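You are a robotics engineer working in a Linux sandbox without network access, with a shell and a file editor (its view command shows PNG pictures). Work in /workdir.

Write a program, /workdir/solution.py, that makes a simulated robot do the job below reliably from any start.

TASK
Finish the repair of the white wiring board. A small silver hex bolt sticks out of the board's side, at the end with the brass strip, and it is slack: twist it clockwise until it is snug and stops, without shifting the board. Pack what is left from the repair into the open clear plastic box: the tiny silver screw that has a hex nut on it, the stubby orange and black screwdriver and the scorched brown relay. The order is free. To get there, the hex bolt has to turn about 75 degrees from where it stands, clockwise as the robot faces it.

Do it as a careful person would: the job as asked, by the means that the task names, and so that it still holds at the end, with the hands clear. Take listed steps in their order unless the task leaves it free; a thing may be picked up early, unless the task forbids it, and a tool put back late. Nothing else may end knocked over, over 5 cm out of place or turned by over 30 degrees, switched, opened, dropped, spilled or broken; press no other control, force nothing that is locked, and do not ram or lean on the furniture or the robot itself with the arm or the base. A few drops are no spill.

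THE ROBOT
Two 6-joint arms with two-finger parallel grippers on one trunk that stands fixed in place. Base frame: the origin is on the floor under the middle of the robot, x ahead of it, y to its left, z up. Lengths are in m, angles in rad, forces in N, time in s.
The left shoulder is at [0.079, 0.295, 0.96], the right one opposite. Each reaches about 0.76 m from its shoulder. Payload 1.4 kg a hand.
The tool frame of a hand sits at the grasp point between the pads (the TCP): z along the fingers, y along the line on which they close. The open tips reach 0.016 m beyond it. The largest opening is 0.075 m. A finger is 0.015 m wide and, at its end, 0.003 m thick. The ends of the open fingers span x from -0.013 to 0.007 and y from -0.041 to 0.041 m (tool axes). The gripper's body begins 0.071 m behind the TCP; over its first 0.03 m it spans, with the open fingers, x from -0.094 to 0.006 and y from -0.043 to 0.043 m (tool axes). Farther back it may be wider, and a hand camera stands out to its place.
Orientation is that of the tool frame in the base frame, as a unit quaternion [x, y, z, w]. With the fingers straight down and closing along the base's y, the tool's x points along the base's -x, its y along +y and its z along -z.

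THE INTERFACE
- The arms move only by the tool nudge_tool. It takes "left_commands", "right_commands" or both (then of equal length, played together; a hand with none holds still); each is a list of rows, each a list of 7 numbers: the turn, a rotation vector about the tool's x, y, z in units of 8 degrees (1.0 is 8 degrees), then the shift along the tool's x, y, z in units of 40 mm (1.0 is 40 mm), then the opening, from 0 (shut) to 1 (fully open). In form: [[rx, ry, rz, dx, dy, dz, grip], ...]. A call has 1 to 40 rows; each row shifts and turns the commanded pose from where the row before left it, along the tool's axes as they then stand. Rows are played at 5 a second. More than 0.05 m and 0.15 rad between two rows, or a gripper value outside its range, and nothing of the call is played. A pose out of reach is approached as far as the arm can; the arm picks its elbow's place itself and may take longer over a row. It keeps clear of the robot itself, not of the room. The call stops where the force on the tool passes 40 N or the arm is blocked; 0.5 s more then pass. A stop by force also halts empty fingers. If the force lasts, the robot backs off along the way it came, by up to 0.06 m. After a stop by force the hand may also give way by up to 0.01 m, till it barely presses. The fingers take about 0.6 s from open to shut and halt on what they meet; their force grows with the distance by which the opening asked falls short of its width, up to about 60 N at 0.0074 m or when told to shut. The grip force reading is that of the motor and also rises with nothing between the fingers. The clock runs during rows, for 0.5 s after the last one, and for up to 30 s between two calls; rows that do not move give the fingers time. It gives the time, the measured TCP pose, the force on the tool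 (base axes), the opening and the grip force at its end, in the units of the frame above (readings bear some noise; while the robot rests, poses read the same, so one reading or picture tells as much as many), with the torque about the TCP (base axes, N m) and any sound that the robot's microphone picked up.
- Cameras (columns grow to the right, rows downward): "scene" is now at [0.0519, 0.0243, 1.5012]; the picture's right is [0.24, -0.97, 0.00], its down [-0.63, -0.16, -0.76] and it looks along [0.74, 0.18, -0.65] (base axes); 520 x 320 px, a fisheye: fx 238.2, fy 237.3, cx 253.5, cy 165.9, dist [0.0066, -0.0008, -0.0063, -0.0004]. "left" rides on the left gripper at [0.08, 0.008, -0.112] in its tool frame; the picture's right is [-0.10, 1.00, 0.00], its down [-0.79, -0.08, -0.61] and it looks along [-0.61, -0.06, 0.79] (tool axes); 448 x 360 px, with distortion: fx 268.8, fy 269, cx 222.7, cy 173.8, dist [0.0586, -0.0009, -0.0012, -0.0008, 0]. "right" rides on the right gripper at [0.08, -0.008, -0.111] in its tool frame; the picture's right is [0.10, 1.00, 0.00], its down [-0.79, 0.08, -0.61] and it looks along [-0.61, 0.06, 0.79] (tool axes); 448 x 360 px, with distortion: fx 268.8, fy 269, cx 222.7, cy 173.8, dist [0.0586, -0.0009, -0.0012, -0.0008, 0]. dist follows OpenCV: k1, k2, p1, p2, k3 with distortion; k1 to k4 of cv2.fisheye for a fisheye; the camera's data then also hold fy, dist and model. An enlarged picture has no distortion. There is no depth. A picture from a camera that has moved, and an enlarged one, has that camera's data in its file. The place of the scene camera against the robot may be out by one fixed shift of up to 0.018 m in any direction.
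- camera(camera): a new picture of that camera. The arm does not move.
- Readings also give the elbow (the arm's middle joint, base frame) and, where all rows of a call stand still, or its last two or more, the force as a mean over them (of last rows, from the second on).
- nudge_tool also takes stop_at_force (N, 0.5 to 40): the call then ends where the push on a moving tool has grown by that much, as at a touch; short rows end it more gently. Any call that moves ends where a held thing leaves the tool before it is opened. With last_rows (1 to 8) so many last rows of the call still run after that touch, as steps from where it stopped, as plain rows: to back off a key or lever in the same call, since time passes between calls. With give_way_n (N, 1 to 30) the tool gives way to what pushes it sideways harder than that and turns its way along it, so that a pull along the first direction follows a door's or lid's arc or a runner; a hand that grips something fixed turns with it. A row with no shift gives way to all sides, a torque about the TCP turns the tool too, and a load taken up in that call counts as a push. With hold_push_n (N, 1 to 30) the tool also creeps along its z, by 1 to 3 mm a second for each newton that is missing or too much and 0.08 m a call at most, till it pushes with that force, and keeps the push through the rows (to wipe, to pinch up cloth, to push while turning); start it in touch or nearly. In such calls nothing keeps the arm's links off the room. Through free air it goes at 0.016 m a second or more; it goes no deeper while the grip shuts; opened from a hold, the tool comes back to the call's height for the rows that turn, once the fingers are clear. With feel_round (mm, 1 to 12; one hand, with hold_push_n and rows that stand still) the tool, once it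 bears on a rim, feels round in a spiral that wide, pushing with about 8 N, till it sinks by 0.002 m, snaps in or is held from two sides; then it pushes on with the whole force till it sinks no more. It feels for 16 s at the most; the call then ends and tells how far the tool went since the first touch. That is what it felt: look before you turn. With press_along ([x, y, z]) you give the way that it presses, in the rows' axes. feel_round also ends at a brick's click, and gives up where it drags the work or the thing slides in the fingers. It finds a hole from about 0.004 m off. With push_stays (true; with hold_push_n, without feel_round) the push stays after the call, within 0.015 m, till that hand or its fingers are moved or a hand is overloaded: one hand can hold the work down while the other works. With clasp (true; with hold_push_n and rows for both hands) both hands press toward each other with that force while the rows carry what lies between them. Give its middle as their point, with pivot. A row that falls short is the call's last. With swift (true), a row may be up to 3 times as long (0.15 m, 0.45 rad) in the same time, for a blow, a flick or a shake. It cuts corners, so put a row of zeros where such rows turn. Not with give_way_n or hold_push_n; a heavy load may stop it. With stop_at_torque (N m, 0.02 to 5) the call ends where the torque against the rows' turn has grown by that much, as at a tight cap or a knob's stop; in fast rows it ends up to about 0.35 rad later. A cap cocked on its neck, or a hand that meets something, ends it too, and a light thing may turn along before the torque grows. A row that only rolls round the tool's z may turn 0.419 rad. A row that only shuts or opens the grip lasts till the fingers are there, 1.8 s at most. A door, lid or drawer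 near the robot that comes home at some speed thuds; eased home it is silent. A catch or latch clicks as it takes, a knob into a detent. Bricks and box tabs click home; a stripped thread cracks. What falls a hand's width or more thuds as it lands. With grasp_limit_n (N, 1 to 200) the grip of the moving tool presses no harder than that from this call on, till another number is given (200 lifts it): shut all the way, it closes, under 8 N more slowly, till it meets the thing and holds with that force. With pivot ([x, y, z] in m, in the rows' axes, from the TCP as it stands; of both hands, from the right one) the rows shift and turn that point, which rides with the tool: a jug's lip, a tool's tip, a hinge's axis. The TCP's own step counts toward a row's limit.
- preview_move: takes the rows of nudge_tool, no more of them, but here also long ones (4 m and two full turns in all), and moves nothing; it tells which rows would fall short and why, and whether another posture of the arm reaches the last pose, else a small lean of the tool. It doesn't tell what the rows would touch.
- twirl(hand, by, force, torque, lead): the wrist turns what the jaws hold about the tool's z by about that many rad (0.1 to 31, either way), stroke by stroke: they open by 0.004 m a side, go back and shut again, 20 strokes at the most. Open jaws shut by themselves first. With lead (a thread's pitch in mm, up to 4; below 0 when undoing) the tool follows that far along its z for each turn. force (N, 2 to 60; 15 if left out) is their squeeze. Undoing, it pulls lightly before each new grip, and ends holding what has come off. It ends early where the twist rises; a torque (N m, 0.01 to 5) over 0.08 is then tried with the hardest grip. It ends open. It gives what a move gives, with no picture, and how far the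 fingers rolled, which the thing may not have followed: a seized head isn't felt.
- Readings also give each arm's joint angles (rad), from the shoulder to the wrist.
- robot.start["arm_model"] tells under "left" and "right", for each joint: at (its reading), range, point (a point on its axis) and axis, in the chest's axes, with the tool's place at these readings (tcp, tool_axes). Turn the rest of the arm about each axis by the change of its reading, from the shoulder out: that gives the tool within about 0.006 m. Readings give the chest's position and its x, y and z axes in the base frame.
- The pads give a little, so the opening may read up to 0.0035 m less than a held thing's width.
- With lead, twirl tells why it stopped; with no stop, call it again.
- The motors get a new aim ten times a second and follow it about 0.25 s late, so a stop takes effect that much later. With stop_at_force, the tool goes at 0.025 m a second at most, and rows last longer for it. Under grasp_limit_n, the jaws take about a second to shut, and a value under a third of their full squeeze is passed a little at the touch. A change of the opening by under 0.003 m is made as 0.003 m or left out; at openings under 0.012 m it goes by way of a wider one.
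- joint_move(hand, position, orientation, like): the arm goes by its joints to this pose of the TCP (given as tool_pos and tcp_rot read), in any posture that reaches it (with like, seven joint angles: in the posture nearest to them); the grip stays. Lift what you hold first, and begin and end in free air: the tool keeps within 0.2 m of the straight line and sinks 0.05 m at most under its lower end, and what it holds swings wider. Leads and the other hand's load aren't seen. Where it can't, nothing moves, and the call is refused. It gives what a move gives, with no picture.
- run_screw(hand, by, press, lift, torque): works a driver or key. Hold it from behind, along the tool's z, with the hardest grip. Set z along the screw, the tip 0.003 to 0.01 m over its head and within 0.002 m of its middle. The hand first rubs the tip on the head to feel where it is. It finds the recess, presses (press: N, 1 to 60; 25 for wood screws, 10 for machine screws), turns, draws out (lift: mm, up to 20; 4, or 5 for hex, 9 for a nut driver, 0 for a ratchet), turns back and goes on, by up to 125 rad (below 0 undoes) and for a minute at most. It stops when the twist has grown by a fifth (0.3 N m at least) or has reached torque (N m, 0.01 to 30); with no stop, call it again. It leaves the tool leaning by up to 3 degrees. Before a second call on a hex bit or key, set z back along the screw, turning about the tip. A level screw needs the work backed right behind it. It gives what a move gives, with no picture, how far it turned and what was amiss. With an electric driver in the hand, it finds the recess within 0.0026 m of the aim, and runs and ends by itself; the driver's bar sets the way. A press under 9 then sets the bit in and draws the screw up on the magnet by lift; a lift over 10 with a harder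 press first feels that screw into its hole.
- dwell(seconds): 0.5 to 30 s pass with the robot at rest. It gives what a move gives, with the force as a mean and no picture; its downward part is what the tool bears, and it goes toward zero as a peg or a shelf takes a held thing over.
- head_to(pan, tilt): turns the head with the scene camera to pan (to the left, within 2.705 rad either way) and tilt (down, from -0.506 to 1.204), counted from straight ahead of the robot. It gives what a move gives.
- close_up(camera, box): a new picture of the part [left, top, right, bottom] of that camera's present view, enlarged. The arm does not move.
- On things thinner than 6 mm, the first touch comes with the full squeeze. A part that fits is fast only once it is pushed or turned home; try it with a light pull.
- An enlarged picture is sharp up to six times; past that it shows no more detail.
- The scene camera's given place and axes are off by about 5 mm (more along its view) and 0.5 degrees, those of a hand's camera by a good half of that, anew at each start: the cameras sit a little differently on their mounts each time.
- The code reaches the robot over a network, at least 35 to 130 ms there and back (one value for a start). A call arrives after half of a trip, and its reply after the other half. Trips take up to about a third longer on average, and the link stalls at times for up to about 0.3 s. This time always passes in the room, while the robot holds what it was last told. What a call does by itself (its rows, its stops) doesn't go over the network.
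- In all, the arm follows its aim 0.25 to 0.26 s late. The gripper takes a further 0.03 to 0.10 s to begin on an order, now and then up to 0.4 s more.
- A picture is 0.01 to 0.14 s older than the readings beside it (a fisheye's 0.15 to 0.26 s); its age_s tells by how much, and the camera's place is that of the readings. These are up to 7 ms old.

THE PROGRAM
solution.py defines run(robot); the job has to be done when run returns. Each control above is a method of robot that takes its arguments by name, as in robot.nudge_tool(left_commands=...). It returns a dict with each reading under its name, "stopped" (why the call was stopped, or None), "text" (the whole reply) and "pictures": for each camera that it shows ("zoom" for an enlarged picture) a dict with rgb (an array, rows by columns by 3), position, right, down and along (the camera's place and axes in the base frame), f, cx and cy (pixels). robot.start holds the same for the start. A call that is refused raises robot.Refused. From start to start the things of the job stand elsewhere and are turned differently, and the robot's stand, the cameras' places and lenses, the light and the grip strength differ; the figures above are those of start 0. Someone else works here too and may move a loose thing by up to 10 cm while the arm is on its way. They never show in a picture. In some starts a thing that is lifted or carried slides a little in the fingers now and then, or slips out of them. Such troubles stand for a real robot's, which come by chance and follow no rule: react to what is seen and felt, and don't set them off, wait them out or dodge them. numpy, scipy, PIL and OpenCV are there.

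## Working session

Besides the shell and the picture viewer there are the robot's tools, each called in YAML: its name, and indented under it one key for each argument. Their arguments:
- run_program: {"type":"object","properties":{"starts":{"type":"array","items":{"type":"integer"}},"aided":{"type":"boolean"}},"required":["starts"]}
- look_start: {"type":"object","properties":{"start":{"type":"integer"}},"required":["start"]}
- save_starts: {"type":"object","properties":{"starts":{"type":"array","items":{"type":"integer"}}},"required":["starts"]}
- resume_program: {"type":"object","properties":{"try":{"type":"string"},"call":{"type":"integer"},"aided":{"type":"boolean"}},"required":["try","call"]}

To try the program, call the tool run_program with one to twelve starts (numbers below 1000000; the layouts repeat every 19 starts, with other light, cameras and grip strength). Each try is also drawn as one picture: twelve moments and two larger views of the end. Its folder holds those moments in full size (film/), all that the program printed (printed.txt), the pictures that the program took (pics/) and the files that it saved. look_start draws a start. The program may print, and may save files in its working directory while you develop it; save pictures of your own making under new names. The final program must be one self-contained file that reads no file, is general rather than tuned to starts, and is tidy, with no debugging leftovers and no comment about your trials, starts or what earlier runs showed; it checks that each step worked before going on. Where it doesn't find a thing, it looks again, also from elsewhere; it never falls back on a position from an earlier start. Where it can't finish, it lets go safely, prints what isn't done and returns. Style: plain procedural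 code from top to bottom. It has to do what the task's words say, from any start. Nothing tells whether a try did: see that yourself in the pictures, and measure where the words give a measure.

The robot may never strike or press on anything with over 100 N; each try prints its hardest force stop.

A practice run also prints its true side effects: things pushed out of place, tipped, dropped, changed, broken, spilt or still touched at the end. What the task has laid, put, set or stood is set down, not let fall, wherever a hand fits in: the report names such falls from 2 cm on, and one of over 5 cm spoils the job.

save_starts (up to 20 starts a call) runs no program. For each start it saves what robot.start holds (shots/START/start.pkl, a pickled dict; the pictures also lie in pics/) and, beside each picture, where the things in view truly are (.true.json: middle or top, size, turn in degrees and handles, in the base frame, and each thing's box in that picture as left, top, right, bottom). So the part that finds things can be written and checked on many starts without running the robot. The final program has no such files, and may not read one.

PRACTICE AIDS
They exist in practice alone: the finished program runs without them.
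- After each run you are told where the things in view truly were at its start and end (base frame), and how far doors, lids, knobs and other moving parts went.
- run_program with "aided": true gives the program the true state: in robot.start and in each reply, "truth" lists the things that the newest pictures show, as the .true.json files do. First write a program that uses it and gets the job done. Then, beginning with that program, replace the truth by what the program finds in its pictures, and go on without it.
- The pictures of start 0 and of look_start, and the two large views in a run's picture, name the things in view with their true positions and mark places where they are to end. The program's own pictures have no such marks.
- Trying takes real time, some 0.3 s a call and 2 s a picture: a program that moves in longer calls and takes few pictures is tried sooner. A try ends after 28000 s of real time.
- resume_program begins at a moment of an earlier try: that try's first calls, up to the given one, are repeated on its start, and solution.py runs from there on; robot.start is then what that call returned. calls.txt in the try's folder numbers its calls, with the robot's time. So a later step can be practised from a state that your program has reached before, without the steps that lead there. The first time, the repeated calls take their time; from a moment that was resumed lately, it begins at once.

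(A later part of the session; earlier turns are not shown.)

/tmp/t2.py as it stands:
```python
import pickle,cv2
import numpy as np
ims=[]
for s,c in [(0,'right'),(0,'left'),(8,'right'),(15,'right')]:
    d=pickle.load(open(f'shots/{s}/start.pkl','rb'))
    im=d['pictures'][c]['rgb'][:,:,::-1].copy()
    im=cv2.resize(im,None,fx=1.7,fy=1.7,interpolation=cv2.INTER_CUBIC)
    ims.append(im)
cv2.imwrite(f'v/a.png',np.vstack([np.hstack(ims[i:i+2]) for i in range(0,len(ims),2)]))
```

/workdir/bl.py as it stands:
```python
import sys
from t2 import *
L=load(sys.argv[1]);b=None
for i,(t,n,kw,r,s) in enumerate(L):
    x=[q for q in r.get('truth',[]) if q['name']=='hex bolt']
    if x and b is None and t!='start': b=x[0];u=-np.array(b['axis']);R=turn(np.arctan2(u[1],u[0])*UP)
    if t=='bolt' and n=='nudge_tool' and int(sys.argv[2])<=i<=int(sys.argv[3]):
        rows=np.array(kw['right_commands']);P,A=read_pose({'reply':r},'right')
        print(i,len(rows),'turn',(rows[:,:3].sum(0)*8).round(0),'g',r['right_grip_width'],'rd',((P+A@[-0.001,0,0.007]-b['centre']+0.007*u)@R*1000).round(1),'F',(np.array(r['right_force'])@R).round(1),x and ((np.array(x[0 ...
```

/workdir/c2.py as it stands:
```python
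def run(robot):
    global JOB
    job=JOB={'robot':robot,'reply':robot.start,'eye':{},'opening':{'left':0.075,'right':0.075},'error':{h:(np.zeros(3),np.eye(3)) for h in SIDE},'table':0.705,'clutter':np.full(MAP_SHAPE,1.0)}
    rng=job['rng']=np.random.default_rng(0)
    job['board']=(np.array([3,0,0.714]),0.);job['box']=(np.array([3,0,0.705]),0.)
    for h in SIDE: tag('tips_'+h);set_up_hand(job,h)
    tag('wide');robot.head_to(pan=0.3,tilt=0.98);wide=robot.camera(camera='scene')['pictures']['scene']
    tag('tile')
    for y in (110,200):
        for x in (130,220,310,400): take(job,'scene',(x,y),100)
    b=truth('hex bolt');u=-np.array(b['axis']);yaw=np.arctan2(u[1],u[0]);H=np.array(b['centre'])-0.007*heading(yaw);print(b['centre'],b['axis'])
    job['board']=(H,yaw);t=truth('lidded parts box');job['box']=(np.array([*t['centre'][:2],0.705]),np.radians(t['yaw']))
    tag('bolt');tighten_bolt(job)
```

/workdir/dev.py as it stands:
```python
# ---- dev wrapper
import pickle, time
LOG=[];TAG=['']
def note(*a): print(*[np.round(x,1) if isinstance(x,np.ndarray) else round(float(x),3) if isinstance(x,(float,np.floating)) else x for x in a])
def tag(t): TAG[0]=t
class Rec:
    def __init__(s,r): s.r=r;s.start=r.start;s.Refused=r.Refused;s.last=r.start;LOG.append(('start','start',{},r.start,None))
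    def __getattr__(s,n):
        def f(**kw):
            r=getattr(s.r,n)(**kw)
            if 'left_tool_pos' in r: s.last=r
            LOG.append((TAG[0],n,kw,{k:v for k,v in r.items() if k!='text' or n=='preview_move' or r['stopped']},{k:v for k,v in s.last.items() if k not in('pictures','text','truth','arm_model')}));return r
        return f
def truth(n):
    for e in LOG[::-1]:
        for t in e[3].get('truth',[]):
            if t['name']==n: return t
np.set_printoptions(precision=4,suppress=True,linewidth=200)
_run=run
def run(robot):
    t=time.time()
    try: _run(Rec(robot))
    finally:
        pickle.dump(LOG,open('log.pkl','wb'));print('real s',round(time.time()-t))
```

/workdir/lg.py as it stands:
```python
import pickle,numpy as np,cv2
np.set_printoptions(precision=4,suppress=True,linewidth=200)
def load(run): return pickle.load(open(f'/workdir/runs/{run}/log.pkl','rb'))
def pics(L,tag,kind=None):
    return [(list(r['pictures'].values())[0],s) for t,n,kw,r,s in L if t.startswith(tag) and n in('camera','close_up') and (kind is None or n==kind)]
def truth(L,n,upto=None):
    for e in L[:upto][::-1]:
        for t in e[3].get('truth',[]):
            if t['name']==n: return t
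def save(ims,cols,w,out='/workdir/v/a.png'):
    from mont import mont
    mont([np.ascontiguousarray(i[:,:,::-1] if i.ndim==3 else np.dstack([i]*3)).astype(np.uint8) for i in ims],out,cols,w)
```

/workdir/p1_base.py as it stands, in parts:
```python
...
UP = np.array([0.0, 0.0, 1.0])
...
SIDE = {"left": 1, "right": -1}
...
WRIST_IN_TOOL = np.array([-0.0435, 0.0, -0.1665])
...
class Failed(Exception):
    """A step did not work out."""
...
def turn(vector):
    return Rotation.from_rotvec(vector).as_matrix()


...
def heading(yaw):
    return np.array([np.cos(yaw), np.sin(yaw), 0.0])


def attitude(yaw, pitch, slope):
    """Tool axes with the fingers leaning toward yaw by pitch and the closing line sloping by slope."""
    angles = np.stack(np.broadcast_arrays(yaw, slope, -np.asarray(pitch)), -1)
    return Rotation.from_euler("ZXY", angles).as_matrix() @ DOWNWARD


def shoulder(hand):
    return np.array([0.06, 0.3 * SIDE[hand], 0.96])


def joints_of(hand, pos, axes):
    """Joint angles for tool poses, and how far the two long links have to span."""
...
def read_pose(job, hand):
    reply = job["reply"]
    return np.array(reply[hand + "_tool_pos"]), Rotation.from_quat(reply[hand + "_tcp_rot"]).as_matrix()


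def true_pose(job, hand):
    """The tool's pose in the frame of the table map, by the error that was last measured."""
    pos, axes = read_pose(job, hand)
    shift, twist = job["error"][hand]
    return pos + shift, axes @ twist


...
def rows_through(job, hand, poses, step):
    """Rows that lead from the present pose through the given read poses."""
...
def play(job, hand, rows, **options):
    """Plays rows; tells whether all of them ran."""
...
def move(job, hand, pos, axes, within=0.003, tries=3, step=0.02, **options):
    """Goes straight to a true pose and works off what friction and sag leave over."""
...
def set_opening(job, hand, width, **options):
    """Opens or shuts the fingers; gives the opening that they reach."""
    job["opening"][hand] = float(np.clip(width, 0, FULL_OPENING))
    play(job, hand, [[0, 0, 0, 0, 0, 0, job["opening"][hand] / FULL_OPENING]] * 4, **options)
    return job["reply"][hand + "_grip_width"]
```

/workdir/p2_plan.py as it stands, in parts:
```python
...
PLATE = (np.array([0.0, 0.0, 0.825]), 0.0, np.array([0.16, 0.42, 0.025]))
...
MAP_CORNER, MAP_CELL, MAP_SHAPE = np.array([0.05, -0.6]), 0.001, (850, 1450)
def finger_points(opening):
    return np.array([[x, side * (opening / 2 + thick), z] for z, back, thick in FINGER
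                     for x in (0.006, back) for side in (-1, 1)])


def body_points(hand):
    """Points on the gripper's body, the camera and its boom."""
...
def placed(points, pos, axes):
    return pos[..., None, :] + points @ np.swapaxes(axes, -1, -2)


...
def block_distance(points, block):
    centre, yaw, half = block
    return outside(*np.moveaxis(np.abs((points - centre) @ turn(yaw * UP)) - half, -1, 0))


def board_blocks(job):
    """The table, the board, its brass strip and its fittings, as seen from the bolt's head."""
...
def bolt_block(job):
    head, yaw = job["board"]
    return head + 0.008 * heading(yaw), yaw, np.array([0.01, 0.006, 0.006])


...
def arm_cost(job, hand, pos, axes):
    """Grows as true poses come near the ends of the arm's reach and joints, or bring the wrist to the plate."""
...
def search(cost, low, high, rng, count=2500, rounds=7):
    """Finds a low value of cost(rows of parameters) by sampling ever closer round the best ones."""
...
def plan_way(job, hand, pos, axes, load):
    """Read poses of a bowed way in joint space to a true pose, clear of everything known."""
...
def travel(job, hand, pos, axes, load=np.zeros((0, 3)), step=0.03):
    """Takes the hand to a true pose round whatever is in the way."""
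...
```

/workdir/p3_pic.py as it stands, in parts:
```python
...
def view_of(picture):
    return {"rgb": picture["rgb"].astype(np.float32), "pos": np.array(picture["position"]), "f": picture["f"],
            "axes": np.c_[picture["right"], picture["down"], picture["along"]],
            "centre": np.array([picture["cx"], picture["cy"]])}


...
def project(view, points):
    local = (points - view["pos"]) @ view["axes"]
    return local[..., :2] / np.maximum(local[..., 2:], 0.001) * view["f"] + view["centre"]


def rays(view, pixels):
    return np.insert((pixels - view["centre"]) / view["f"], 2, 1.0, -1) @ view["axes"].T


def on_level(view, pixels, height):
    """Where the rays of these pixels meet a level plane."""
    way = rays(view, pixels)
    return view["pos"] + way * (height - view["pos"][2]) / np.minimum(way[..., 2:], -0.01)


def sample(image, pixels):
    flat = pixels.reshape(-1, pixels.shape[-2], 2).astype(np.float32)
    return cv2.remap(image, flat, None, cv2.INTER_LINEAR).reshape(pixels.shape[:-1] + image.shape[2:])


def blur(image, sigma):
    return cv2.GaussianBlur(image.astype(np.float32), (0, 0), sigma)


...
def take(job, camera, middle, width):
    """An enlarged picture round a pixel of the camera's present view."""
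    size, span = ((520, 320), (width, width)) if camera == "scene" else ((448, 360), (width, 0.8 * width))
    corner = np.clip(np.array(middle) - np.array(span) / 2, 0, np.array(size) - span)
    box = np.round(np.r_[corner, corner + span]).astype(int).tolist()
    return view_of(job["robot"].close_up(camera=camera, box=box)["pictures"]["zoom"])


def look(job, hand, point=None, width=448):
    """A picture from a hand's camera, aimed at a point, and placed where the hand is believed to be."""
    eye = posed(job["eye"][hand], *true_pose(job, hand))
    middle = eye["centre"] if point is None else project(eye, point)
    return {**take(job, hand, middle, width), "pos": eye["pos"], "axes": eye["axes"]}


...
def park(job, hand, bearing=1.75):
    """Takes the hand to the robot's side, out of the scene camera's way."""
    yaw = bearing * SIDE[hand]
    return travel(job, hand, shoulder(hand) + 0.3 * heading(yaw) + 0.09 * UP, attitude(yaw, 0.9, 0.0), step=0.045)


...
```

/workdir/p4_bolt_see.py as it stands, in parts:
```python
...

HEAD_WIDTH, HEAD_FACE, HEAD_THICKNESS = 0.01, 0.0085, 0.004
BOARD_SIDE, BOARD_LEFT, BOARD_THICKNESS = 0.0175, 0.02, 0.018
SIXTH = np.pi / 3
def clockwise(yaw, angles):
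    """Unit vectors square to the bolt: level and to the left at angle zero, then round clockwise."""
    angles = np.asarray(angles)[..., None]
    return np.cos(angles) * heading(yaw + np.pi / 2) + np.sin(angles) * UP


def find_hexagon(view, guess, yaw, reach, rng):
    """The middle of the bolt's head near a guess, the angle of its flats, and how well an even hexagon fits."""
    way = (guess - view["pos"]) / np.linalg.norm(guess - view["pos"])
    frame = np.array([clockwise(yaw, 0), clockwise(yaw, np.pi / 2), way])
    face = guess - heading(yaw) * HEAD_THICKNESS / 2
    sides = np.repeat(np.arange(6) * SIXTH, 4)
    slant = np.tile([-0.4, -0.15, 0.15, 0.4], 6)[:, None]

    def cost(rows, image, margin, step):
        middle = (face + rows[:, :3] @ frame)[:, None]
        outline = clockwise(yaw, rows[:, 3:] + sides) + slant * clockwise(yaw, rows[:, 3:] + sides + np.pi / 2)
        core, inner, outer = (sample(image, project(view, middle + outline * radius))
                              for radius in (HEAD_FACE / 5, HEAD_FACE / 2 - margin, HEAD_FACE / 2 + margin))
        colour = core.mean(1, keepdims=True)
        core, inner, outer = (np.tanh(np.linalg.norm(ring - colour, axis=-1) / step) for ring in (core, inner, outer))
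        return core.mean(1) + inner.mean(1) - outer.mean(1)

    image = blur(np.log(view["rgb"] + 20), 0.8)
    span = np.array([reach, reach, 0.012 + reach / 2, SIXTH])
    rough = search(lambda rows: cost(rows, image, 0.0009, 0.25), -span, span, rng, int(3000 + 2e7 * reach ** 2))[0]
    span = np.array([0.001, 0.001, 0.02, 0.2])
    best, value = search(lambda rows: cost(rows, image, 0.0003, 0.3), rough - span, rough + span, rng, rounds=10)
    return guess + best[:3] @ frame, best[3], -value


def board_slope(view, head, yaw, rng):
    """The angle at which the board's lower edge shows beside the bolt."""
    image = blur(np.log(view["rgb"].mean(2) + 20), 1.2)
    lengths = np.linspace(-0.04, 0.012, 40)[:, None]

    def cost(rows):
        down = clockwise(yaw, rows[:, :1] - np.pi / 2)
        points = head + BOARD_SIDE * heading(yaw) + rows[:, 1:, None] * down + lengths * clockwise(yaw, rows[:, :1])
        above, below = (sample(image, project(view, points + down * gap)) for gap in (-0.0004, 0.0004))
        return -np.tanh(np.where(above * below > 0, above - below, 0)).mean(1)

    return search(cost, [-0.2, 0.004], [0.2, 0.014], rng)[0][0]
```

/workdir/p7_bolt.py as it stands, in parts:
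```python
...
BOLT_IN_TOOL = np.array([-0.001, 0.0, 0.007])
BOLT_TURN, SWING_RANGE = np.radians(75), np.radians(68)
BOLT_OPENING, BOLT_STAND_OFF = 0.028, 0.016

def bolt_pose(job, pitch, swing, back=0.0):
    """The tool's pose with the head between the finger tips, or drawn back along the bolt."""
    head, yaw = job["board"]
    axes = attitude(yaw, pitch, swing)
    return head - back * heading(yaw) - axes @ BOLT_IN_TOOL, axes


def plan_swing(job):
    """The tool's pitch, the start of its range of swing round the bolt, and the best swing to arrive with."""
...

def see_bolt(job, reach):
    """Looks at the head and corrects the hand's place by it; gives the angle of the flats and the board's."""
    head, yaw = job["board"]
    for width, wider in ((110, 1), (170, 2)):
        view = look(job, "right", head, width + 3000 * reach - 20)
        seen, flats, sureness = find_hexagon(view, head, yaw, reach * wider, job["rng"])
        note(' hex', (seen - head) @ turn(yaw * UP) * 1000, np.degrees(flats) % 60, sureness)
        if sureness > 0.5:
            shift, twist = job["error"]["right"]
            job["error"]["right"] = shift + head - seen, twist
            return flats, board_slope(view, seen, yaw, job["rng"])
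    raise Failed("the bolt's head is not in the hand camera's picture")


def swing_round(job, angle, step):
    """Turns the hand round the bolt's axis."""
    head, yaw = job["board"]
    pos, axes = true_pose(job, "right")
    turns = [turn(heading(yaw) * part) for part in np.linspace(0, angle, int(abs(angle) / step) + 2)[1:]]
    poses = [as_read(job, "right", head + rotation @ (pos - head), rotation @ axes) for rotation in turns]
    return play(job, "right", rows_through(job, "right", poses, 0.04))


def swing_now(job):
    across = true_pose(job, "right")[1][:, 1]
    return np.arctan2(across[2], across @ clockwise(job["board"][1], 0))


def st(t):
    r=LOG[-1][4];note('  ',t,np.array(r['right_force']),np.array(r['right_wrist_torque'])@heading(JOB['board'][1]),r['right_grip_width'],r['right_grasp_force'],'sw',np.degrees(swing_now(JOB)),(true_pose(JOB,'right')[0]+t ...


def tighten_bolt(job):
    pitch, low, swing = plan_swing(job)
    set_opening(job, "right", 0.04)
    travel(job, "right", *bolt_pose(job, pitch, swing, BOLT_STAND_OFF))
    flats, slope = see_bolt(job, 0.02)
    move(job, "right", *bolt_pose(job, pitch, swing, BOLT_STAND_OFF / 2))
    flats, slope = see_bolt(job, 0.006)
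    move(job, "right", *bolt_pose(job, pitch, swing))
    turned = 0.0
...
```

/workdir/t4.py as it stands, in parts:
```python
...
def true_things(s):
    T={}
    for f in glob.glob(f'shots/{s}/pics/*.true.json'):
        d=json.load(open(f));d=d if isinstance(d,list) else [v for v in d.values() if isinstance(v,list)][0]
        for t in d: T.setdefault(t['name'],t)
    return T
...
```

View /workdir/v/a.png

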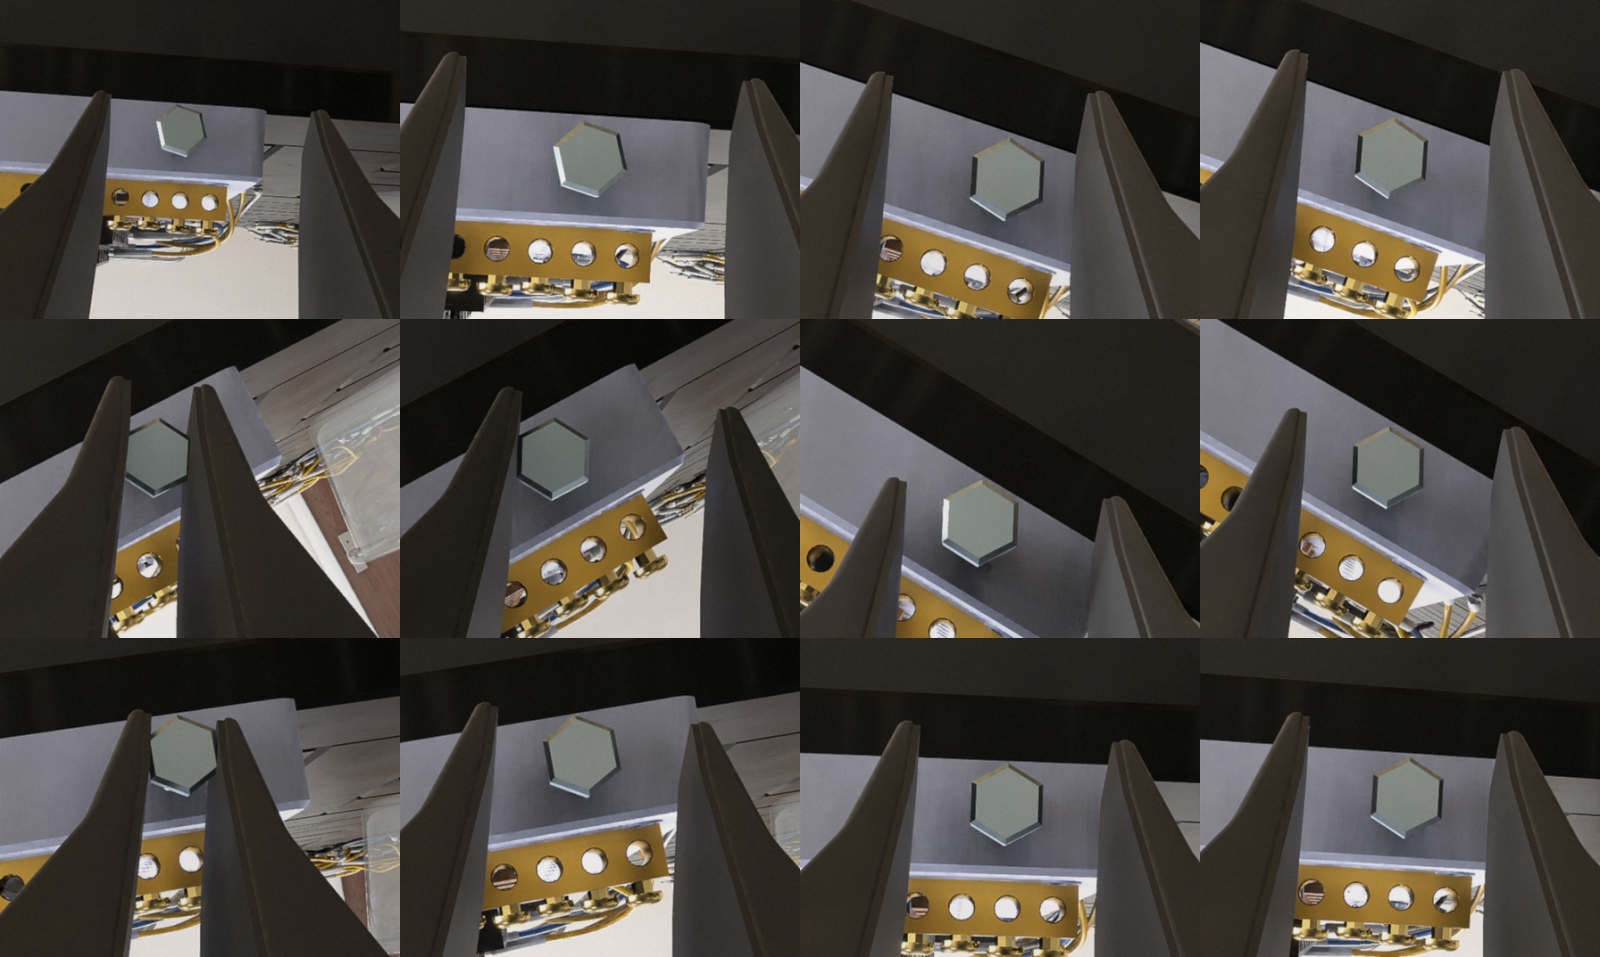

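```bash
cd /workdir
python - <<'E'
s=open('p7_bolt.py').read()
a=s.index('def see_bolt')
s=s[:a]+'''def see_bolt(job, reach):
    """Looks at the head and corrects the hand's place by it; gives the angle of the flats and the board's."""
    head, yaw = job["board"]
    for wider in (1, 2):
        view = look(job, "right", head, 66 + 3000 * reach * wider)
        seen, flats, sureness = find_hexagon(view, head, yaw, reach * wider, job["rng"])
        if sureness > 0.5:
            shift, twist = job["error"]["right"]
            job["error"]["right"] = shift + head - seen, twist
            return flats, board_slope(view, seen, yaw, job["rng"])
        note('hex unsure', sureness)
    raise Failed("the bolt's head is not in the hand camera's picture")


def swing_round(job, *legs):
    """Turns the hand round the bolt's axis, by each leg's angle and with each leg's shift."""
    pos, axes = read_pose(job, "right")
    hub, poses = pos + axes @ BOLT_IN_TOOL, []
    for angle, shift in legs:
        count = int(abs(angle) / 0.06) + 2
        for _ in range(count):
            hub, axes = hub + shift / count, turn(heading(job["board"][1]) * angle / count) @ axes
            poses.append((hub - axes @ BOLT_IN_TOOL, axes))
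    if not play(job, "right", rows_through(job, "right", poses, 0.04)):
        raise Failed("the hand met something while turning round the bolt")


def hand_on_bolt(job):
    """The hand's swing round the bolt, and how far it has to shift to have the head between its tips."""
    pos, axes = true_pose(job, "right")
    head, yaw = job["board"]
    return np.arctan2(axes[2, 1], axes[:, 1] @ clockwise(yaw, 0)), head - pos - axes @ BOLT_IN_TOOL


def wrapped(angle, period, low):
    return (angle - low) % period + low


def tighten_bolt(job):
    pitch, low, swing = plan_swing(job)
    set_opening(job, "right", 0.04)
    travel(job, "right", *bolt_pose(job, pitch, swing, BOLT_STAND_OFF))
    flats, slope = see_bolt(job, 0.02)
    move(job, "right", *bolt_pose(job, pitch, swing, 0.003))
    B0=np.array(truth('hex bolt')['centre']);R0=turn(job['board'][1]*UP)
    turned, stalls, drift, angle, mark = 0.0, 0, np.zeros(3), 0.0, flats - slope
    for _ in range(40):
        flats, slope = see_bolt(job, 0.008)
        swing, offset = hand_on_bolt(job)
        gain = wrapped(flats - slope - mark, SIXTH, -SIXTH / 3)
        turned, mark = turned + gain, flats - slope
        note('sw',np.degrees([swing,flats%SIXTH,angle,gain,turned]),'off',offset@R0*1000,'true',truth('hex bolt')['now'],(truth('hex bolt')['centre']-B0)@R0*1000)
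        if angle:
            drift = drift + 0.7 * offset / angle
            stalls = stalls + 1 if gain < 0.04 else 0
            if stalls == 2:
                break
        start = wrapped(flats, SIXTH, low) if swing > low + SWING_RANGE - STROKE / 2 or not turned else swing
        if abs(wrapped(flats - swing, SIXTH, -SIXTH / 2)) > 0.1 or swing > low + SWING_RANGE - STROKE / 2:
            start = wrapped(flats, SIXTH, low - 0.06)
        else:
            start = swing
        if abs(start - swing) > 0.3:
            set_opening(job, "right", 0.04)
            drift = np.zeros(3)
        swing_round(job, (min(start - swing, 0) - LEAD_IN, offset), (max(start - swing, 0) + LEAD_IN, np.zeros(3)))
        angle = 0.0
        if np.linalg.norm(offset) < 0.003 and abs(start - swing) < 0.3:
            angle = min(STROKE, max(BOLT_TURN - turned, 0) + 0.1)
            set_opening(job, "right", 0.0, grasp_limit_n=22)
            swing_round(job, (angle, drift * angle))
            set_opening(job, "right", BOLT_OPENING)
    set_opening(job, "right", 0.04)
    move(job, "right", *bolt_pose(job, pitch, swing, BOLT_STAND_OFF))
    park(job, "right")
'''
s=s.replace("BOLT_OPENING, BOLT_STAND_OFF = 0.028, 0.016","STROKE, LEAD_IN = np.radians(13), np.radians(7)\nBOLT_OPENING, BOLT_STAND_OFF = 0.028, 0.016")
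open('p7_bolt.py','w').write(s)
s=open('dev.py').read()
s=s.replace("            r=getattr(s.r,n)(**kw)\n","            t=time.time();r=getattr(s.r,n)(**kw);TIMES[n]=TIMES.get(n,0)+time.time()-t\n").replace("TAG=['']","TAG=[''];TIMES={}").replace("print('real s',round(time.time()-t))","print('real s',round(time.time()-t),{k[:5]:round(v) for k,v in TIMES.items()})")
open('dev.py','w').write(s)
s=open('c2.py').read()
s=s.replace("    for y in (110,200):\n        for x in (130,220,310,400): take(job,'scene',(x,y),100)\n","    for y in (110,200):\n        for x in (130,220,310,400): take(job,'scene',(x,y),100)\n")
open('c2.py','w').write(s)
E
cat p1_base.py p2_plan.py p3_pic.py p4_bolt_see.py p7_bolt.py c2.py dev.py > solution.py
```

```text
(no output)
```

run_program:
  starts: [7,8]
  aided: true

```text
start 7: the program ran to its end; ended at 194 s after 121 calls; force stops 0; side effects: none; picture: runs/009_start7/film.png
truly, at the start (base frame, m): hex bolt middle [0.334, 0.091, 0.714], turned to 75.0 degrees (shut 0.0, open 1800.0); spare screw with nut middle [0.245, 0.367, 0.712], turned -176.0 degrees; lidded parts box middle [0.369, 0.403, 0.735], turned -32.0 degrees; stubby screwdriver middle [0.279, 0.541, 0.721], turned -123.0 degrees; scorched relay middle [0.366, 0.571, 0.716], turned 113.0 degrees; plug-in relay middle [0.416, 0.097, 0.767], turned -136.0 degrees; plug-in relay middle [0.433, 0.113, 0.767], turned -136.0 degrees; ninth front relay base middle [0.416, 0.097, 0.739], slid to 0.0 (shut 0.0, open 0.0); yellow wire length middle [0.457, 0.04, 0.757], turned to 0.0 degrees (shut 0.0, open 110.0); plug-in relay middle [0.449, 0.13, 0.767], turned -136.0 degrees; yellow wire length middle [0.442, 0.064, 0.744], turned to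 -0.0 degrees (shut 0.0, open 110.0); eighth front relay base middle [0.432, 0.113, 0.739], slid to 0.0 (shut 0.0, open 0.0); yellow wire length middle [0.487, 0.023, 0.767], turned to 0.0 degrees (shut 0.0, open 110.0); black wire length middle [0.459, 0.081, 0.744], turned to -0.1 degrees (shut 0.0, open 110.0); black wire length middle [0.473, 0.056, 0.753], turned to -0.0 degrees (shut 0.0, open 110.0); black wire length middle [0.456, 0.062, 0.734], turned to 0.0 degrees (shut 0.0, open 110.0)
truly, at the end (base frame, m): hex bolt middle [0.334, 0.091, 0.714], turned to -0.0 degrees (shut 0.0, open 1800.0); spare screw with nut middle [0.245, 0.367, 0.712], turned -176.0 degrees; lidded parts box middle [0.369, 0.403, 0.735], turned -32.0 degrees; stubby screwdriver middle [0.279, 0.541, 0.721], turned -123.0 degrees; scorched relay middle [0.366, 0.571, 0.716], turned 113.0 degrees; lid middle [0.007, 0.605, 0.723], turned 134.0 degrees; cross-head screwdriver middle [-0.035, 0.833, 0.719], turned 134.0 degrees
truly, parts that move: hex bolt turns from 0 (shut) to 1800 (open) degrees: 75 at the start, -0 to 75 on the way, -0 at the end; ninth front relay base slides from 0 (shut) to 0 (open) mm: 0 at the start, 0 to 0 on the way, 0 at the end; yellow wire length turns from 0 (shut) to 110 (open) degrees: 0 at the start, 0 to 0 on the way, 0 at the end; yellow wire length turns from 0 (shut) to 110 (open) degrees: -0 at the start, -2.1 to -0 on the way, -2.1 at the end; eighth front relay base slides from 0 (shut) to 0 (open) mm: 0 at the start, 0 to 0 on the way, 0 at the end; yellow wire length turns from 0 (shut) to 110 (open) degrees: 0 at the start, 0 to 0 on the way, 0 at the end; black wire length turns from 0 (shut) to 110 (open) degrees: -0.1 at the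 start, -0.3 to -0.1 on the way, -0.3 at the end; black wire length turns from 0 (shut) to 110 (open) degrees: -0 at the start, -0 to -0 on the way, -0 at the end
mount left [-1.6 -1.5 -1.5] 0.842
mount right [-2.2 -0.8  5.3] 0.81
[0.334, 0.091, 0.714] [-0.71, -0.7, 0.0]
swing plan [ 44.6 -25.7   9.3] 0.005
sw [ 9.4 48.1  0.  -0.8 -0.8] off [3.2 1.5 0.9] true 75.0 [0. 0. 0.]
sw [-12.3  49.8   0.    1.8   1. ] off [-1.4 -3.9 -2.2] true 75.0 [0. 0. 0.]
sw [-12.   51.    0.    0.9   1.9] off [-0.1 -0.2 -0. ] true 75.0 [0. 0. 0.]
sw [ 0.7  2.9 13.  12.2 14.1] off [1.8 0.  0.1] true 62.6 [0. 0. 0.]
sw [13.7 16.1 13.  13.2 27.3] off [-1.1  0.1 -1.5] true 50.0 [0. 0. 0.]
sw [27.  25.7 13.   9.3 36.6] off [-6.1  0.  -3.3] true 37.1 [0. 0. 0.]
sw [26.8 25.1  0.  -0.5 36.1] off [-2.  -1.9 -1.9] true 37.1 [0. 0. 0.]
sw [26.8 26.8  0.   2.  38.1] off [1.  1.2 0.9] true 37.1 [0. 0. 0.]
sw [39.8 38.3 13.  11.8 49.9] off [ 1.2 -0.9  2.2] true 23.9 [0. 0. 0.]
sw [-21.9  38.5   0.   -0.1  49.8] off [ 8.2 -0.2  8.3] true 23.9 [0. 0. 0.]
sw [-21.9  39.7   0.    1.   50.7] off [-2.  -0.1 -0.6] true 23.9 [0. 0. 0.]
sw [-8.8 54.4 13.  14.8 65.5] off [3.3 0.2 0.9] true 11.3 [0. 0. 0.]
sw [-8.7 49.7  0.  -4.9 60.7] off [-0.2 -0.1 -0.8] true 11.3 [0. 0. 0.]
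sw [ 4.   2.2 13.  12.6 73.2] off [-1.1  0.1 -1.3] true -0.0 [0. 0. 0.]
sw [11.5  2.6  7.5  0.5 73.7] off [-4.2 -0.6 -3.9] true -0.0 [0. 0. 0.]
sw [ 3.   1.8  0.  -0.8 72.9] off [-0.8 -0.7 -1.3] true -0.0 [0. 0. 0.]
sw [10.7  6.   7.8  4.2 77.1] off [-2.3 -0.2 -1.7] true -0.0 [0. 0. 0.]
sw [16.4  1.4  5.7 -5.3 71.9] off [0.6 0.3 3.6] true -0.0 [0. 0. 0.]
sw [ 1.1  5.3  0.   4.7 76.6] off [ 9.2  0.3 11.7] true -0.0 [0. 0. 0.]
sw [ 1.   0.6  0.  -4.9 71.7] off [ 1.   1.1 -0.5] true -0.0 [0. 0. 0.]
sw [10.2  5.   9.   4.  75.7] off [ 1.8 -1.2 -1.4] true -0.0 [0. 0. 0.]
sw [16.   4.3  5.7 -0.4 75.3] off [-2.2  0.  -3.7] true -0.0 [0. 0. 0.]
sw [ 4.3  2.2  0.  -2.2 73.1] off [ 1.7 -0.3  2.4] true -0.0 [0. 0. 0.]
sw [11.7  1.3  7.6 -0.6 72.5] off [2.7 1.4 1.8] true -0.0 [0. 0. 0.]
real s 870 {'nudge': 834, 'close': 27, 'head_': 3, 'camer': 1}

start 8: the program crashed; ended at 25 s after 23 calls; force stops 0; side effects: none; picture: runs/009_start8/film.png
truly, at the start (base frame, m): hex bolt middle [0.307, -0.147, 0.714], turned to 75.0 degrees (shut 0.0, open 1800.0); spare screw with nut middle [0.453, 0.172, 0.712], turned -98.0 degrees; lidded parts box middle [0.521, 0.018, 0.735], turned 96.0 degrees; stubby screwdriver middle [0.528, 0.234, 0.721], turned 153.0 degrees; scorched relay middle [0.658, 0.183, 0.716], turned 70.0 degrees; plug-in relay middle [0.371, -0.199, 0.767], turned -179.0 degrees; plug-in relay middle [0.394, -0.198, 0.767], turned -179.0 degrees; plug-in relay middle [0.418, -0.197, 0.767], turned -179.0 degrees; ninth front relay base middle [0.371, -0.198, 0.739], slid to 0.0 (shut 0.0, open 0.0); eighth front relay base middle [0.394, -0.198, 0.739], slid to 0.0 (shut 0.0, open 0.0); yellow wire length middle [0.368, -0.24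, 0.744], turned to -0.0 degrees (shut 0.0, open 110.0); seventh front relay base middle [0.418, -0.197, 0.739], slid to 0.0 (shut 0.0, open 0.0); yellow wire length middle [0.362, -0.268, 0.757], turned to 0.0 degrees (shut 0.0, open 110.0); black wire length middle [0.391, -0.24, 0.744], turned to -0.1 degrees (shut 0.0, open 110.0); black wire length middle [0.4, -0.239, 0.744], turned to -0.0 degrees (shut 0.0, open 110.0); black wire length middle [0.385, -0.267, 0.753], turned to -0.0 degrees (shut 0.0, open 110.0)
truly, at the end (base frame, m): spare screw with nut middle [0.453, 0.172, 0.712], turned -98.0 degrees; lidded parts box middle [0.521, 0.018, 0.735], turned 96.0 degrees; stubby screwdriver middle [0.528, 0.234, 0.721], turned 153.0 degrees; scorched relay middle [0.658, 0.183, 0.716], turned 70.0 degrees
truly, parts that move: hex bolt turns from 0 (shut) to 1800 (open) degrees: 75 at the start, 75 to 75 on the way, 75 at the end; ninth front relay base slides from 0 (shut) to 0 (open) mm: 0 at the start, 0 to 0 on the way, 0 at the end; eighth front relay base slides from 0 (shut) to 0 (open) mm: 0 at the start, 0 to 0 on the way, 0 at the end; yellow wire length turns from 0 (shut) to 110 (open) degrees: -0 at the start, -0 to -0 on the way, -0 at the end; seventh front relay base slides from 0 (shut) to 0 (open) mm: 0 at the start, 0 to 0 on the way, 0 at the end; yellow wire length turns from 0 (shut) to 110 (open) degrees: 0 at the start, 0 to 0 on the way, 0 at the end; black wire length turns from 0 (shut) to 110 (open) degrees: -0.1 at the start, -0.1 to -0.1 on the way, -0.1 at the end; black wire length turns from 0 (shut) to 110 (open) degrees: -0 at the start, -0 to -0 on the way, -0 at the end
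mount left [-1.4  0.2 -2.6] 0.822
mount right [-7.5  0.9  5.5] 0.776
[0.307, -0.147, 0.714] [-1.0, -0.03, 0.0]
swing plan [ 36.6 -67.6 -16. ] 0.752
real s 40 {'nudge': 27, 'close': 7, 'head_': 2, 'camer': 1}
Traceback (most recent call last):
  File "solution.py", line 602, in run
    try: _run(Rec(robot))
         ~~~~^^^^^^^^^^^^
  File "solution.py", line 580, in run
    tag('bolt');tighten_bolt(job)
                ~~~~~~~~~~~~^^^^^
  File "solution.py", line 534, in tighten_bolt
    travel(job, "right", *bolt_pose(job, pitch, swing, BOLT_STAND_OFF))
    ~~~~~~^^^^^^^^^^^^^^^^^^^^^^^^^^^^^^^^^^^^^^^^^^^^^^^^^^^^^^^^^^^^^
  File "solution.py", line 277, in travel
    at, at_axes = plan_way(job, hand, pos, axes, load)
                  ~~~~~~~~^^^^^^^^^^^^^^^^^^^^^^^^^^^^
  File "solution.py", line 272, in plan_way
    raise Failed("no clear way for the %s hand" % hand)
<run_path>.Failed: no clear way for the right hand
```

```bash
cd /workdir
python -c "
from lg import *
L=load('009_start7');P=pics(L,'bolt')
print([int(p['f']) for p,s in P])
save([P[i][0]['rgb'] for i in (3,4,6,7,12,13,17,18,19,20,21,22)],4,400)"
```

```text
[956, 1340, 1340, 1339, 1340, 1339, 1340, 1340, 1340, 1340, 1339, 1339, 1339, 1340, 1339, 1339, 1339, 1340, 1340, 1339, 1340, 1340, 1339, 1339, 1340]
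```

View /workdir/v/a.png

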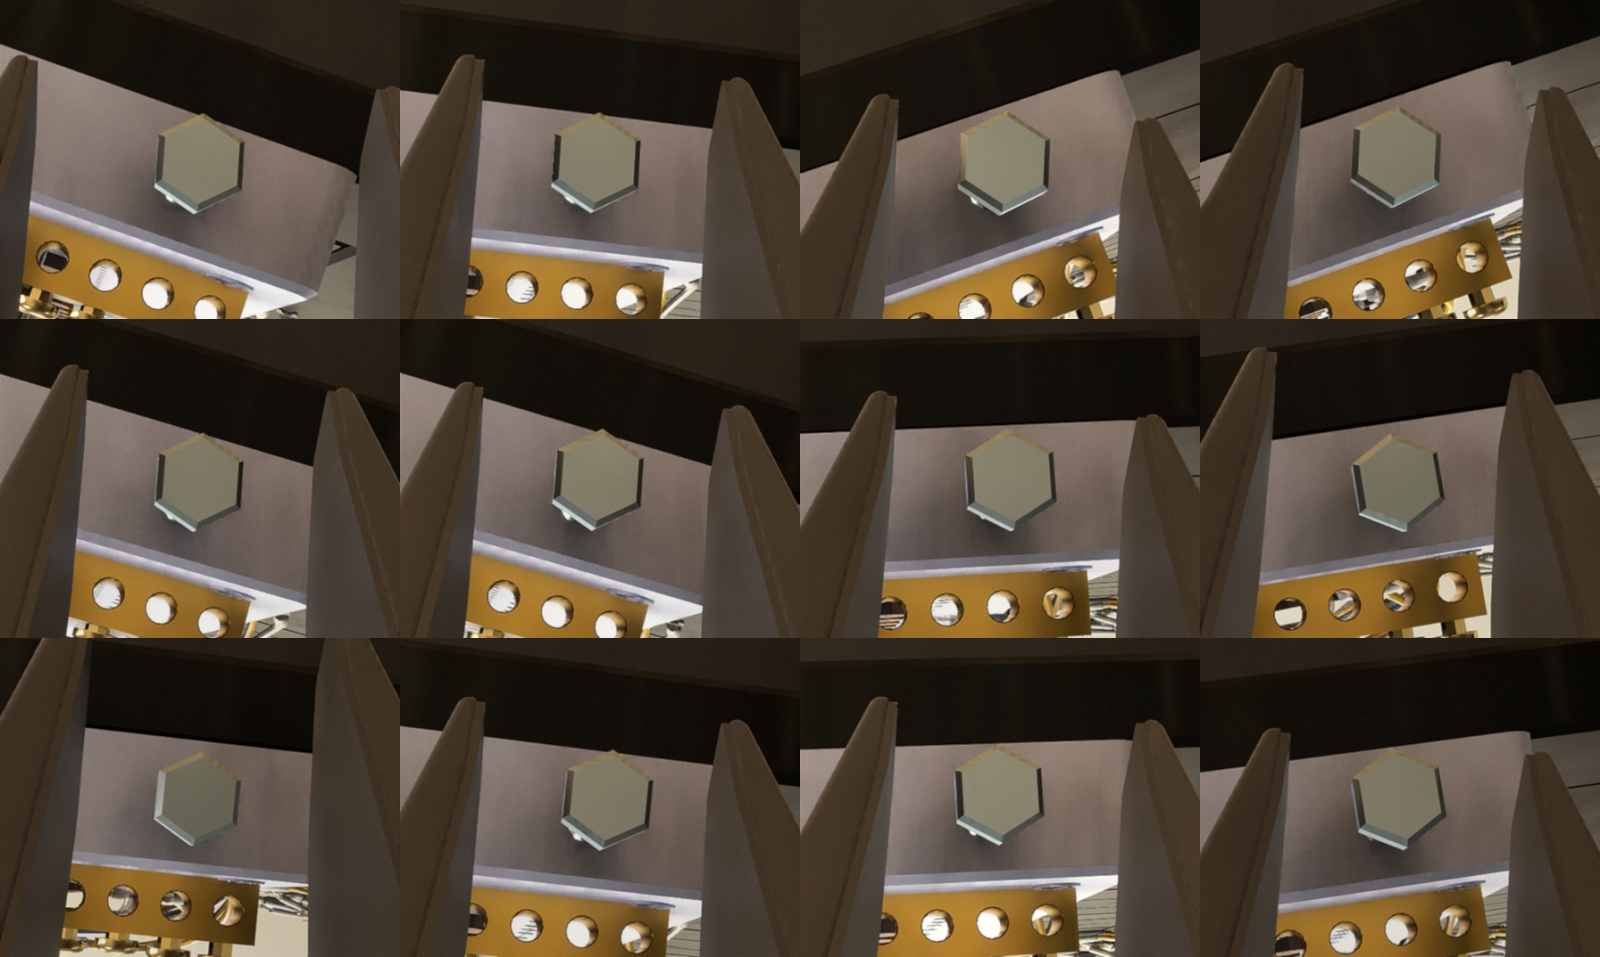

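```bash
cd /workdir; python - <<'E'
s=open('p4_bolt_see.py').read()
a=s.index('def find_hexagon');b=s.index('def board_slope')
s=s[:a]+'''def find_hexagon(view, guess, yaw, reach, rng):
    """The middle of the bolt's head near a guess, the angle of its flats, and how well an even hexagon fits."""
    way = (guess - view["pos"]) / np.linalg.norm(guess - view["pos"])
    frame = np.array([clockwise(yaw, 0), clockwise(yaw, np.pi / 2), way])
    sides = np.repeat(np.arange(6) * SIXTH, 4)
    slant = np.tile([-0.45, -0.15, 0.15, 0.45], 6)[:, None]
    image = blur(np.log(view["rgb"] + 20), 1.0)

    def rings(rows, widths, sunk=0.0):
        middle = (guess + rows[:, :3] @ frame + heading(yaw) * (sunk - HEAD_THICKNESS / 2))[:, None]
        outline = clockwise(yaw, rows[:, 3:] + sides) + slant * clockwise(yaw, rows[:, 3:] + sides + np.pi / 2)
        return [sample(image, project(view, middle + outline * width / 2)) for width in widths]

    def unlike(first, second):
        return np.tanh(np.linalg.norm(first - second, axis=-1) / 0.27).mean(1)

    def evenness(rows, margin):
        core, inner, outer = rings(rows, (0.4 * HEAD_FACE, HEAD_FACE - margin, HEAD_FACE + margin))
        colour = core.mean(1, keepdims=True)
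        return unlike(core, colour) + unlike(inner, colour) - unlike(outer, colour)

    def sharpness(rows):
        return -sum(unlike(*rings(rows, (width - 0.0001, width + 0.0001), sunk))
                    for width, sunk in ((HEAD_FACE, 0.0), (HEAD_WIDTH, HEAD_CHAMFER)))

    span = np.array([reach, reach, 0.012 + reach / 2, SIXTH])
    best = search(lambda rows: evenness(rows, 0.0018), -span, span, rng, int(3000 + 2e7 * reach ** 2))[0]
    span = np.array([0.001, 0.001, 0.02, 0.2])
    best, value = search(lambda rows: evenness(rows, 0.0006), best - span, best + span, rng)
    span = np.array([0.0004, 0.0004, 0.007, 0.12])
    best = search(sharpness, best - span, best + span, rng)[0]
    return guess + best[:3] @ frame, best[3], -value


'''+s[b:]
s=s.replace("HEAD_WIDTH, HEAD_FACE, HEAD_THICKNESS = 0.01, 0.0085, 0.004","HEAD_WIDTH, HEAD_FACE, HEAD_CHAMFER, HEAD_THICKNESS = 0.01, 0.0085, 0.0006, 0.004")
open('p4_bolt_see.py','w').write(s)
E
cat > t5.py <<'E'
from t2 import *
import sys
exec(open('p4_bolt_see.py').read())
rng=np.random.default_rng(0)
def go(run,mount,sel):
    L=load(run);b=truth(L,'hex bolt',25);u=-np.array(b['axis']);yaw=np.arctan2(u[1],u[0]);H=np.array(b['centre'])-0.007*heading(yaw);out=[]
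    E=[(list(r['pictures'].values())[0],s,[t['now'] for t in r['truth'] if t['name']=='hex bolt']) for t,n,kw,r,s in L if t=='bolt' and n=='close_up']
    for p,s,now in E[sel]:
        v=view_of(p);P,A=read_pose({'reply':s},'right');v['pos']=v['pos']+A@mount
        g=on_level(v,np.array([[224,179.]]),0)[0];w=rays(v,np.array([224,179.]));w/=np.linalg.norm(w);g=v['pos']+w*np.linalg.norm(H-v['pos'])
        h,a,sc=find_hexagon(v,g,yaw,0.008,rng);sl=board_slope(v,h,yaw,rng)
        out.append([*((h-H)@turn(yaw*UP)*1000),(np.degrees(a-sl)+now[0]+30)%60-30,np.degrees(sl),sc,np.linalg.norm(h-v['pos'])*1000])
    return np.array(out)
if __name__=='__main__':
  for HEAD_FACE,HEAD_CHAMFER in ((0.0085,0.0006),(0.0087,0.0006),(0.0083,0.0006)):
    o=go('009_start7',np.array([-2.2,-0.8,5.3])/1000,slice(1,25,2));print(HEAD_FACE,HEAD_CHAMFER);print(o.T[[0,3,4,6]].round(1))
E
python t5.py
```

```text
0.0085 0.0006
[[ -2.1  -1.5  -2.   -2.8  -3.3  -1.8  -1.4  -1.4  -2.   -3.3  -1.9  -2.1]
 [  0.8   0.1  -0.4  -0.6   0.3   0.4  -0.1  -0.3  -0.8  -1.   -0.8  -0.6]
 [  2.2   3.3   3.1   3.2   2.7   3.    3.2   3.5   3.3   3.4   3.7   3.3]
 [142.2 138.8 136.6 136.3 140.7 137.7 137.7 134.2 136.  144.2 138.7 139.8]]
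0.0087 0.0006
[[ -0.9  -0.2  -0.5  -1.9  -1.4  -0.4  -0.2  -0.6  -0.9  -0.5  -0.7  -0.9]
 [  0.1  -0.3  -0.2  -0.5  -0.2  -0.   -0.9  -0.2  -0.7  -0.7  -0.3  -0.8]
 [  3.1   3.3   3.1   3.2   2.9   3.3   3.7   3.6   3.3   3.4   3.4   3.7]
 [143.5 140.  138.1 137.2 142.7 139.2 138.9 135.  137.1 147.1 140.  141. ]]
0.0083 0.0006
[[ -6.2  -3.2  -3.9  -3.7  -4.4  -3.8  -2.9  -4.6  -3.3  -4.2  -2.9  -3.2]
 [ -0.6  -1.3  -0.2  -0.4   0.5  -0.9  -0.7  -0.4  -0.3  -1.3  -0.3  -0.5]
 [  3.4   3.7   3.2   3.2   2.8   3.3   3.2   3.4   3.4   3.5   3.3   3.4]
 [138.1 137.  134.7 135.4 139.6 135.8 136.1 130.8 134.6 143.3 137.7 138.7]]
```

```bash
cd /workdir; cat > t6.py <<'E'
import pickle,time,sys,json,glob
def note(*a): pass
exec(''.join(open(f).read() for f in ('p1_base.py','p2_plan.py','p3_pic.py','p4_bolt_see.py','p7_bolt.py')))
np.set_printoptions(precision=3,suppress=True,linewidth=200)
from t4 import true_things
def mkjob(s,rng,jit=0):
    T=true_things(s);b=T['hex bolt'];u=-np.array(b['axis']);yaw=np.arctan2(u[1],u[0]);H=np.array(b['centre'])-0.007*heading(yaw)+np.r_[rng.normal(0,jit,2),0]
    t=T['lidded parts box']
    job={'board':(H,yaw),'error':{h:(np.zeros(3),np.eye(3)) for h in SIDE},'table':0.705,'clutter':np.full(MAP_SHAPE,1.0),'rng':rng,'opening':{'left':0.04,'right':0.04},'box':(np.array([*t['centre'][:2],0.705]),np.radians(t['yaw'])),'reply':{}}
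    for h in SIDE:
        y=1.75*SIDE[h];put(job,h,shoulder(h)+0.3*heading(y)+0.09*UP,attitude(y,0.9,0.))
    return job,T
def put(job,h,P,A): job['reply'][h+'_tool_pos']=P;job['reply'][h+'_tcp_rot']=Rotation.from_matrix(A).as_quat()
if __name__=='__main__':
  for s in (8,1,12):
    job,T=mkjob(s,np.random.default_rng(0));pitch,low,sw=plan_swing(job);P,A=bolt_pose(job,pitch,sw,BOLT_STAND_OFF)
    pts=placed(np.r_[finger_points(0.04),body_points('right')],P,A)
    print(s,np.degrees([pitch,low,sw]),'plate',block_distance(pts,PLATE).min(),'blocks',np.array([block_distance(pts,b).min() for b in board_blocks(job)+[bolt_block(job)]]),arm_cost(job,'right',P,A),'cam',placed(np.array([[0.088,-0.009,-0.122]]),P,A),'W',P+A@WRIST_IN_TOOL,joints_of('right',P,A)[0])
    for k in range(3):
        t=time.time()
        try: plan_way(job,'right',P,A,np.zeros((0,3)));print('ok',round(time.time()-t,1))
        except Failed as e: print(e)
E
python t6.py
```

```text
8 [ 36.7014 -67.7003  -9.334 ] plate 0.017503953107903 blocks [0.0282 0.0239 0.037  0.0577 0.0508 0.1538 0.0173] 0.0 cam [[ 0.1356 -0.1529  0.765 ]] W [ 0.2136 -0.1231  0.8763] [ 0.8557  0.5091  2.6378 -0.3784  0.5556  0.664 ]
no clear way for the right hand
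no clear way for the right hand
no clear way for the right hand
1 [ 36.3372 -68.0138 -32.0733] plate 0.016918688978995088 blocks [0.0263 0.0242 0.038  0.0582 0.0649 0.1472 0.0164] 0.0 cam [[ 0.1377 -0.1385  0.7621]] W [ 0.2218 -0.0762  0.8538] [0.9448 0.6973 2.3107 0.2075 0.8169 0.8586]
no clear way for the right hand
no clear way for the right hand
ok 1.3
12 [ 36.1443 -67.5259 -30.7117] plate 0.016121672853433043 blocks [0.0264 0.0242 0.0378 0.0579 0.0647 0.147  0.0164] 0.0 cam [[ 0.146  -0.1644  0.763 ]] W [ 0.219  -0.0911  0.856 ] [ 0.92    0.6467  2.4418 -0.0908  0.7933  0.5813]
ok 1.3
ok 1.2
ok 1.0
```

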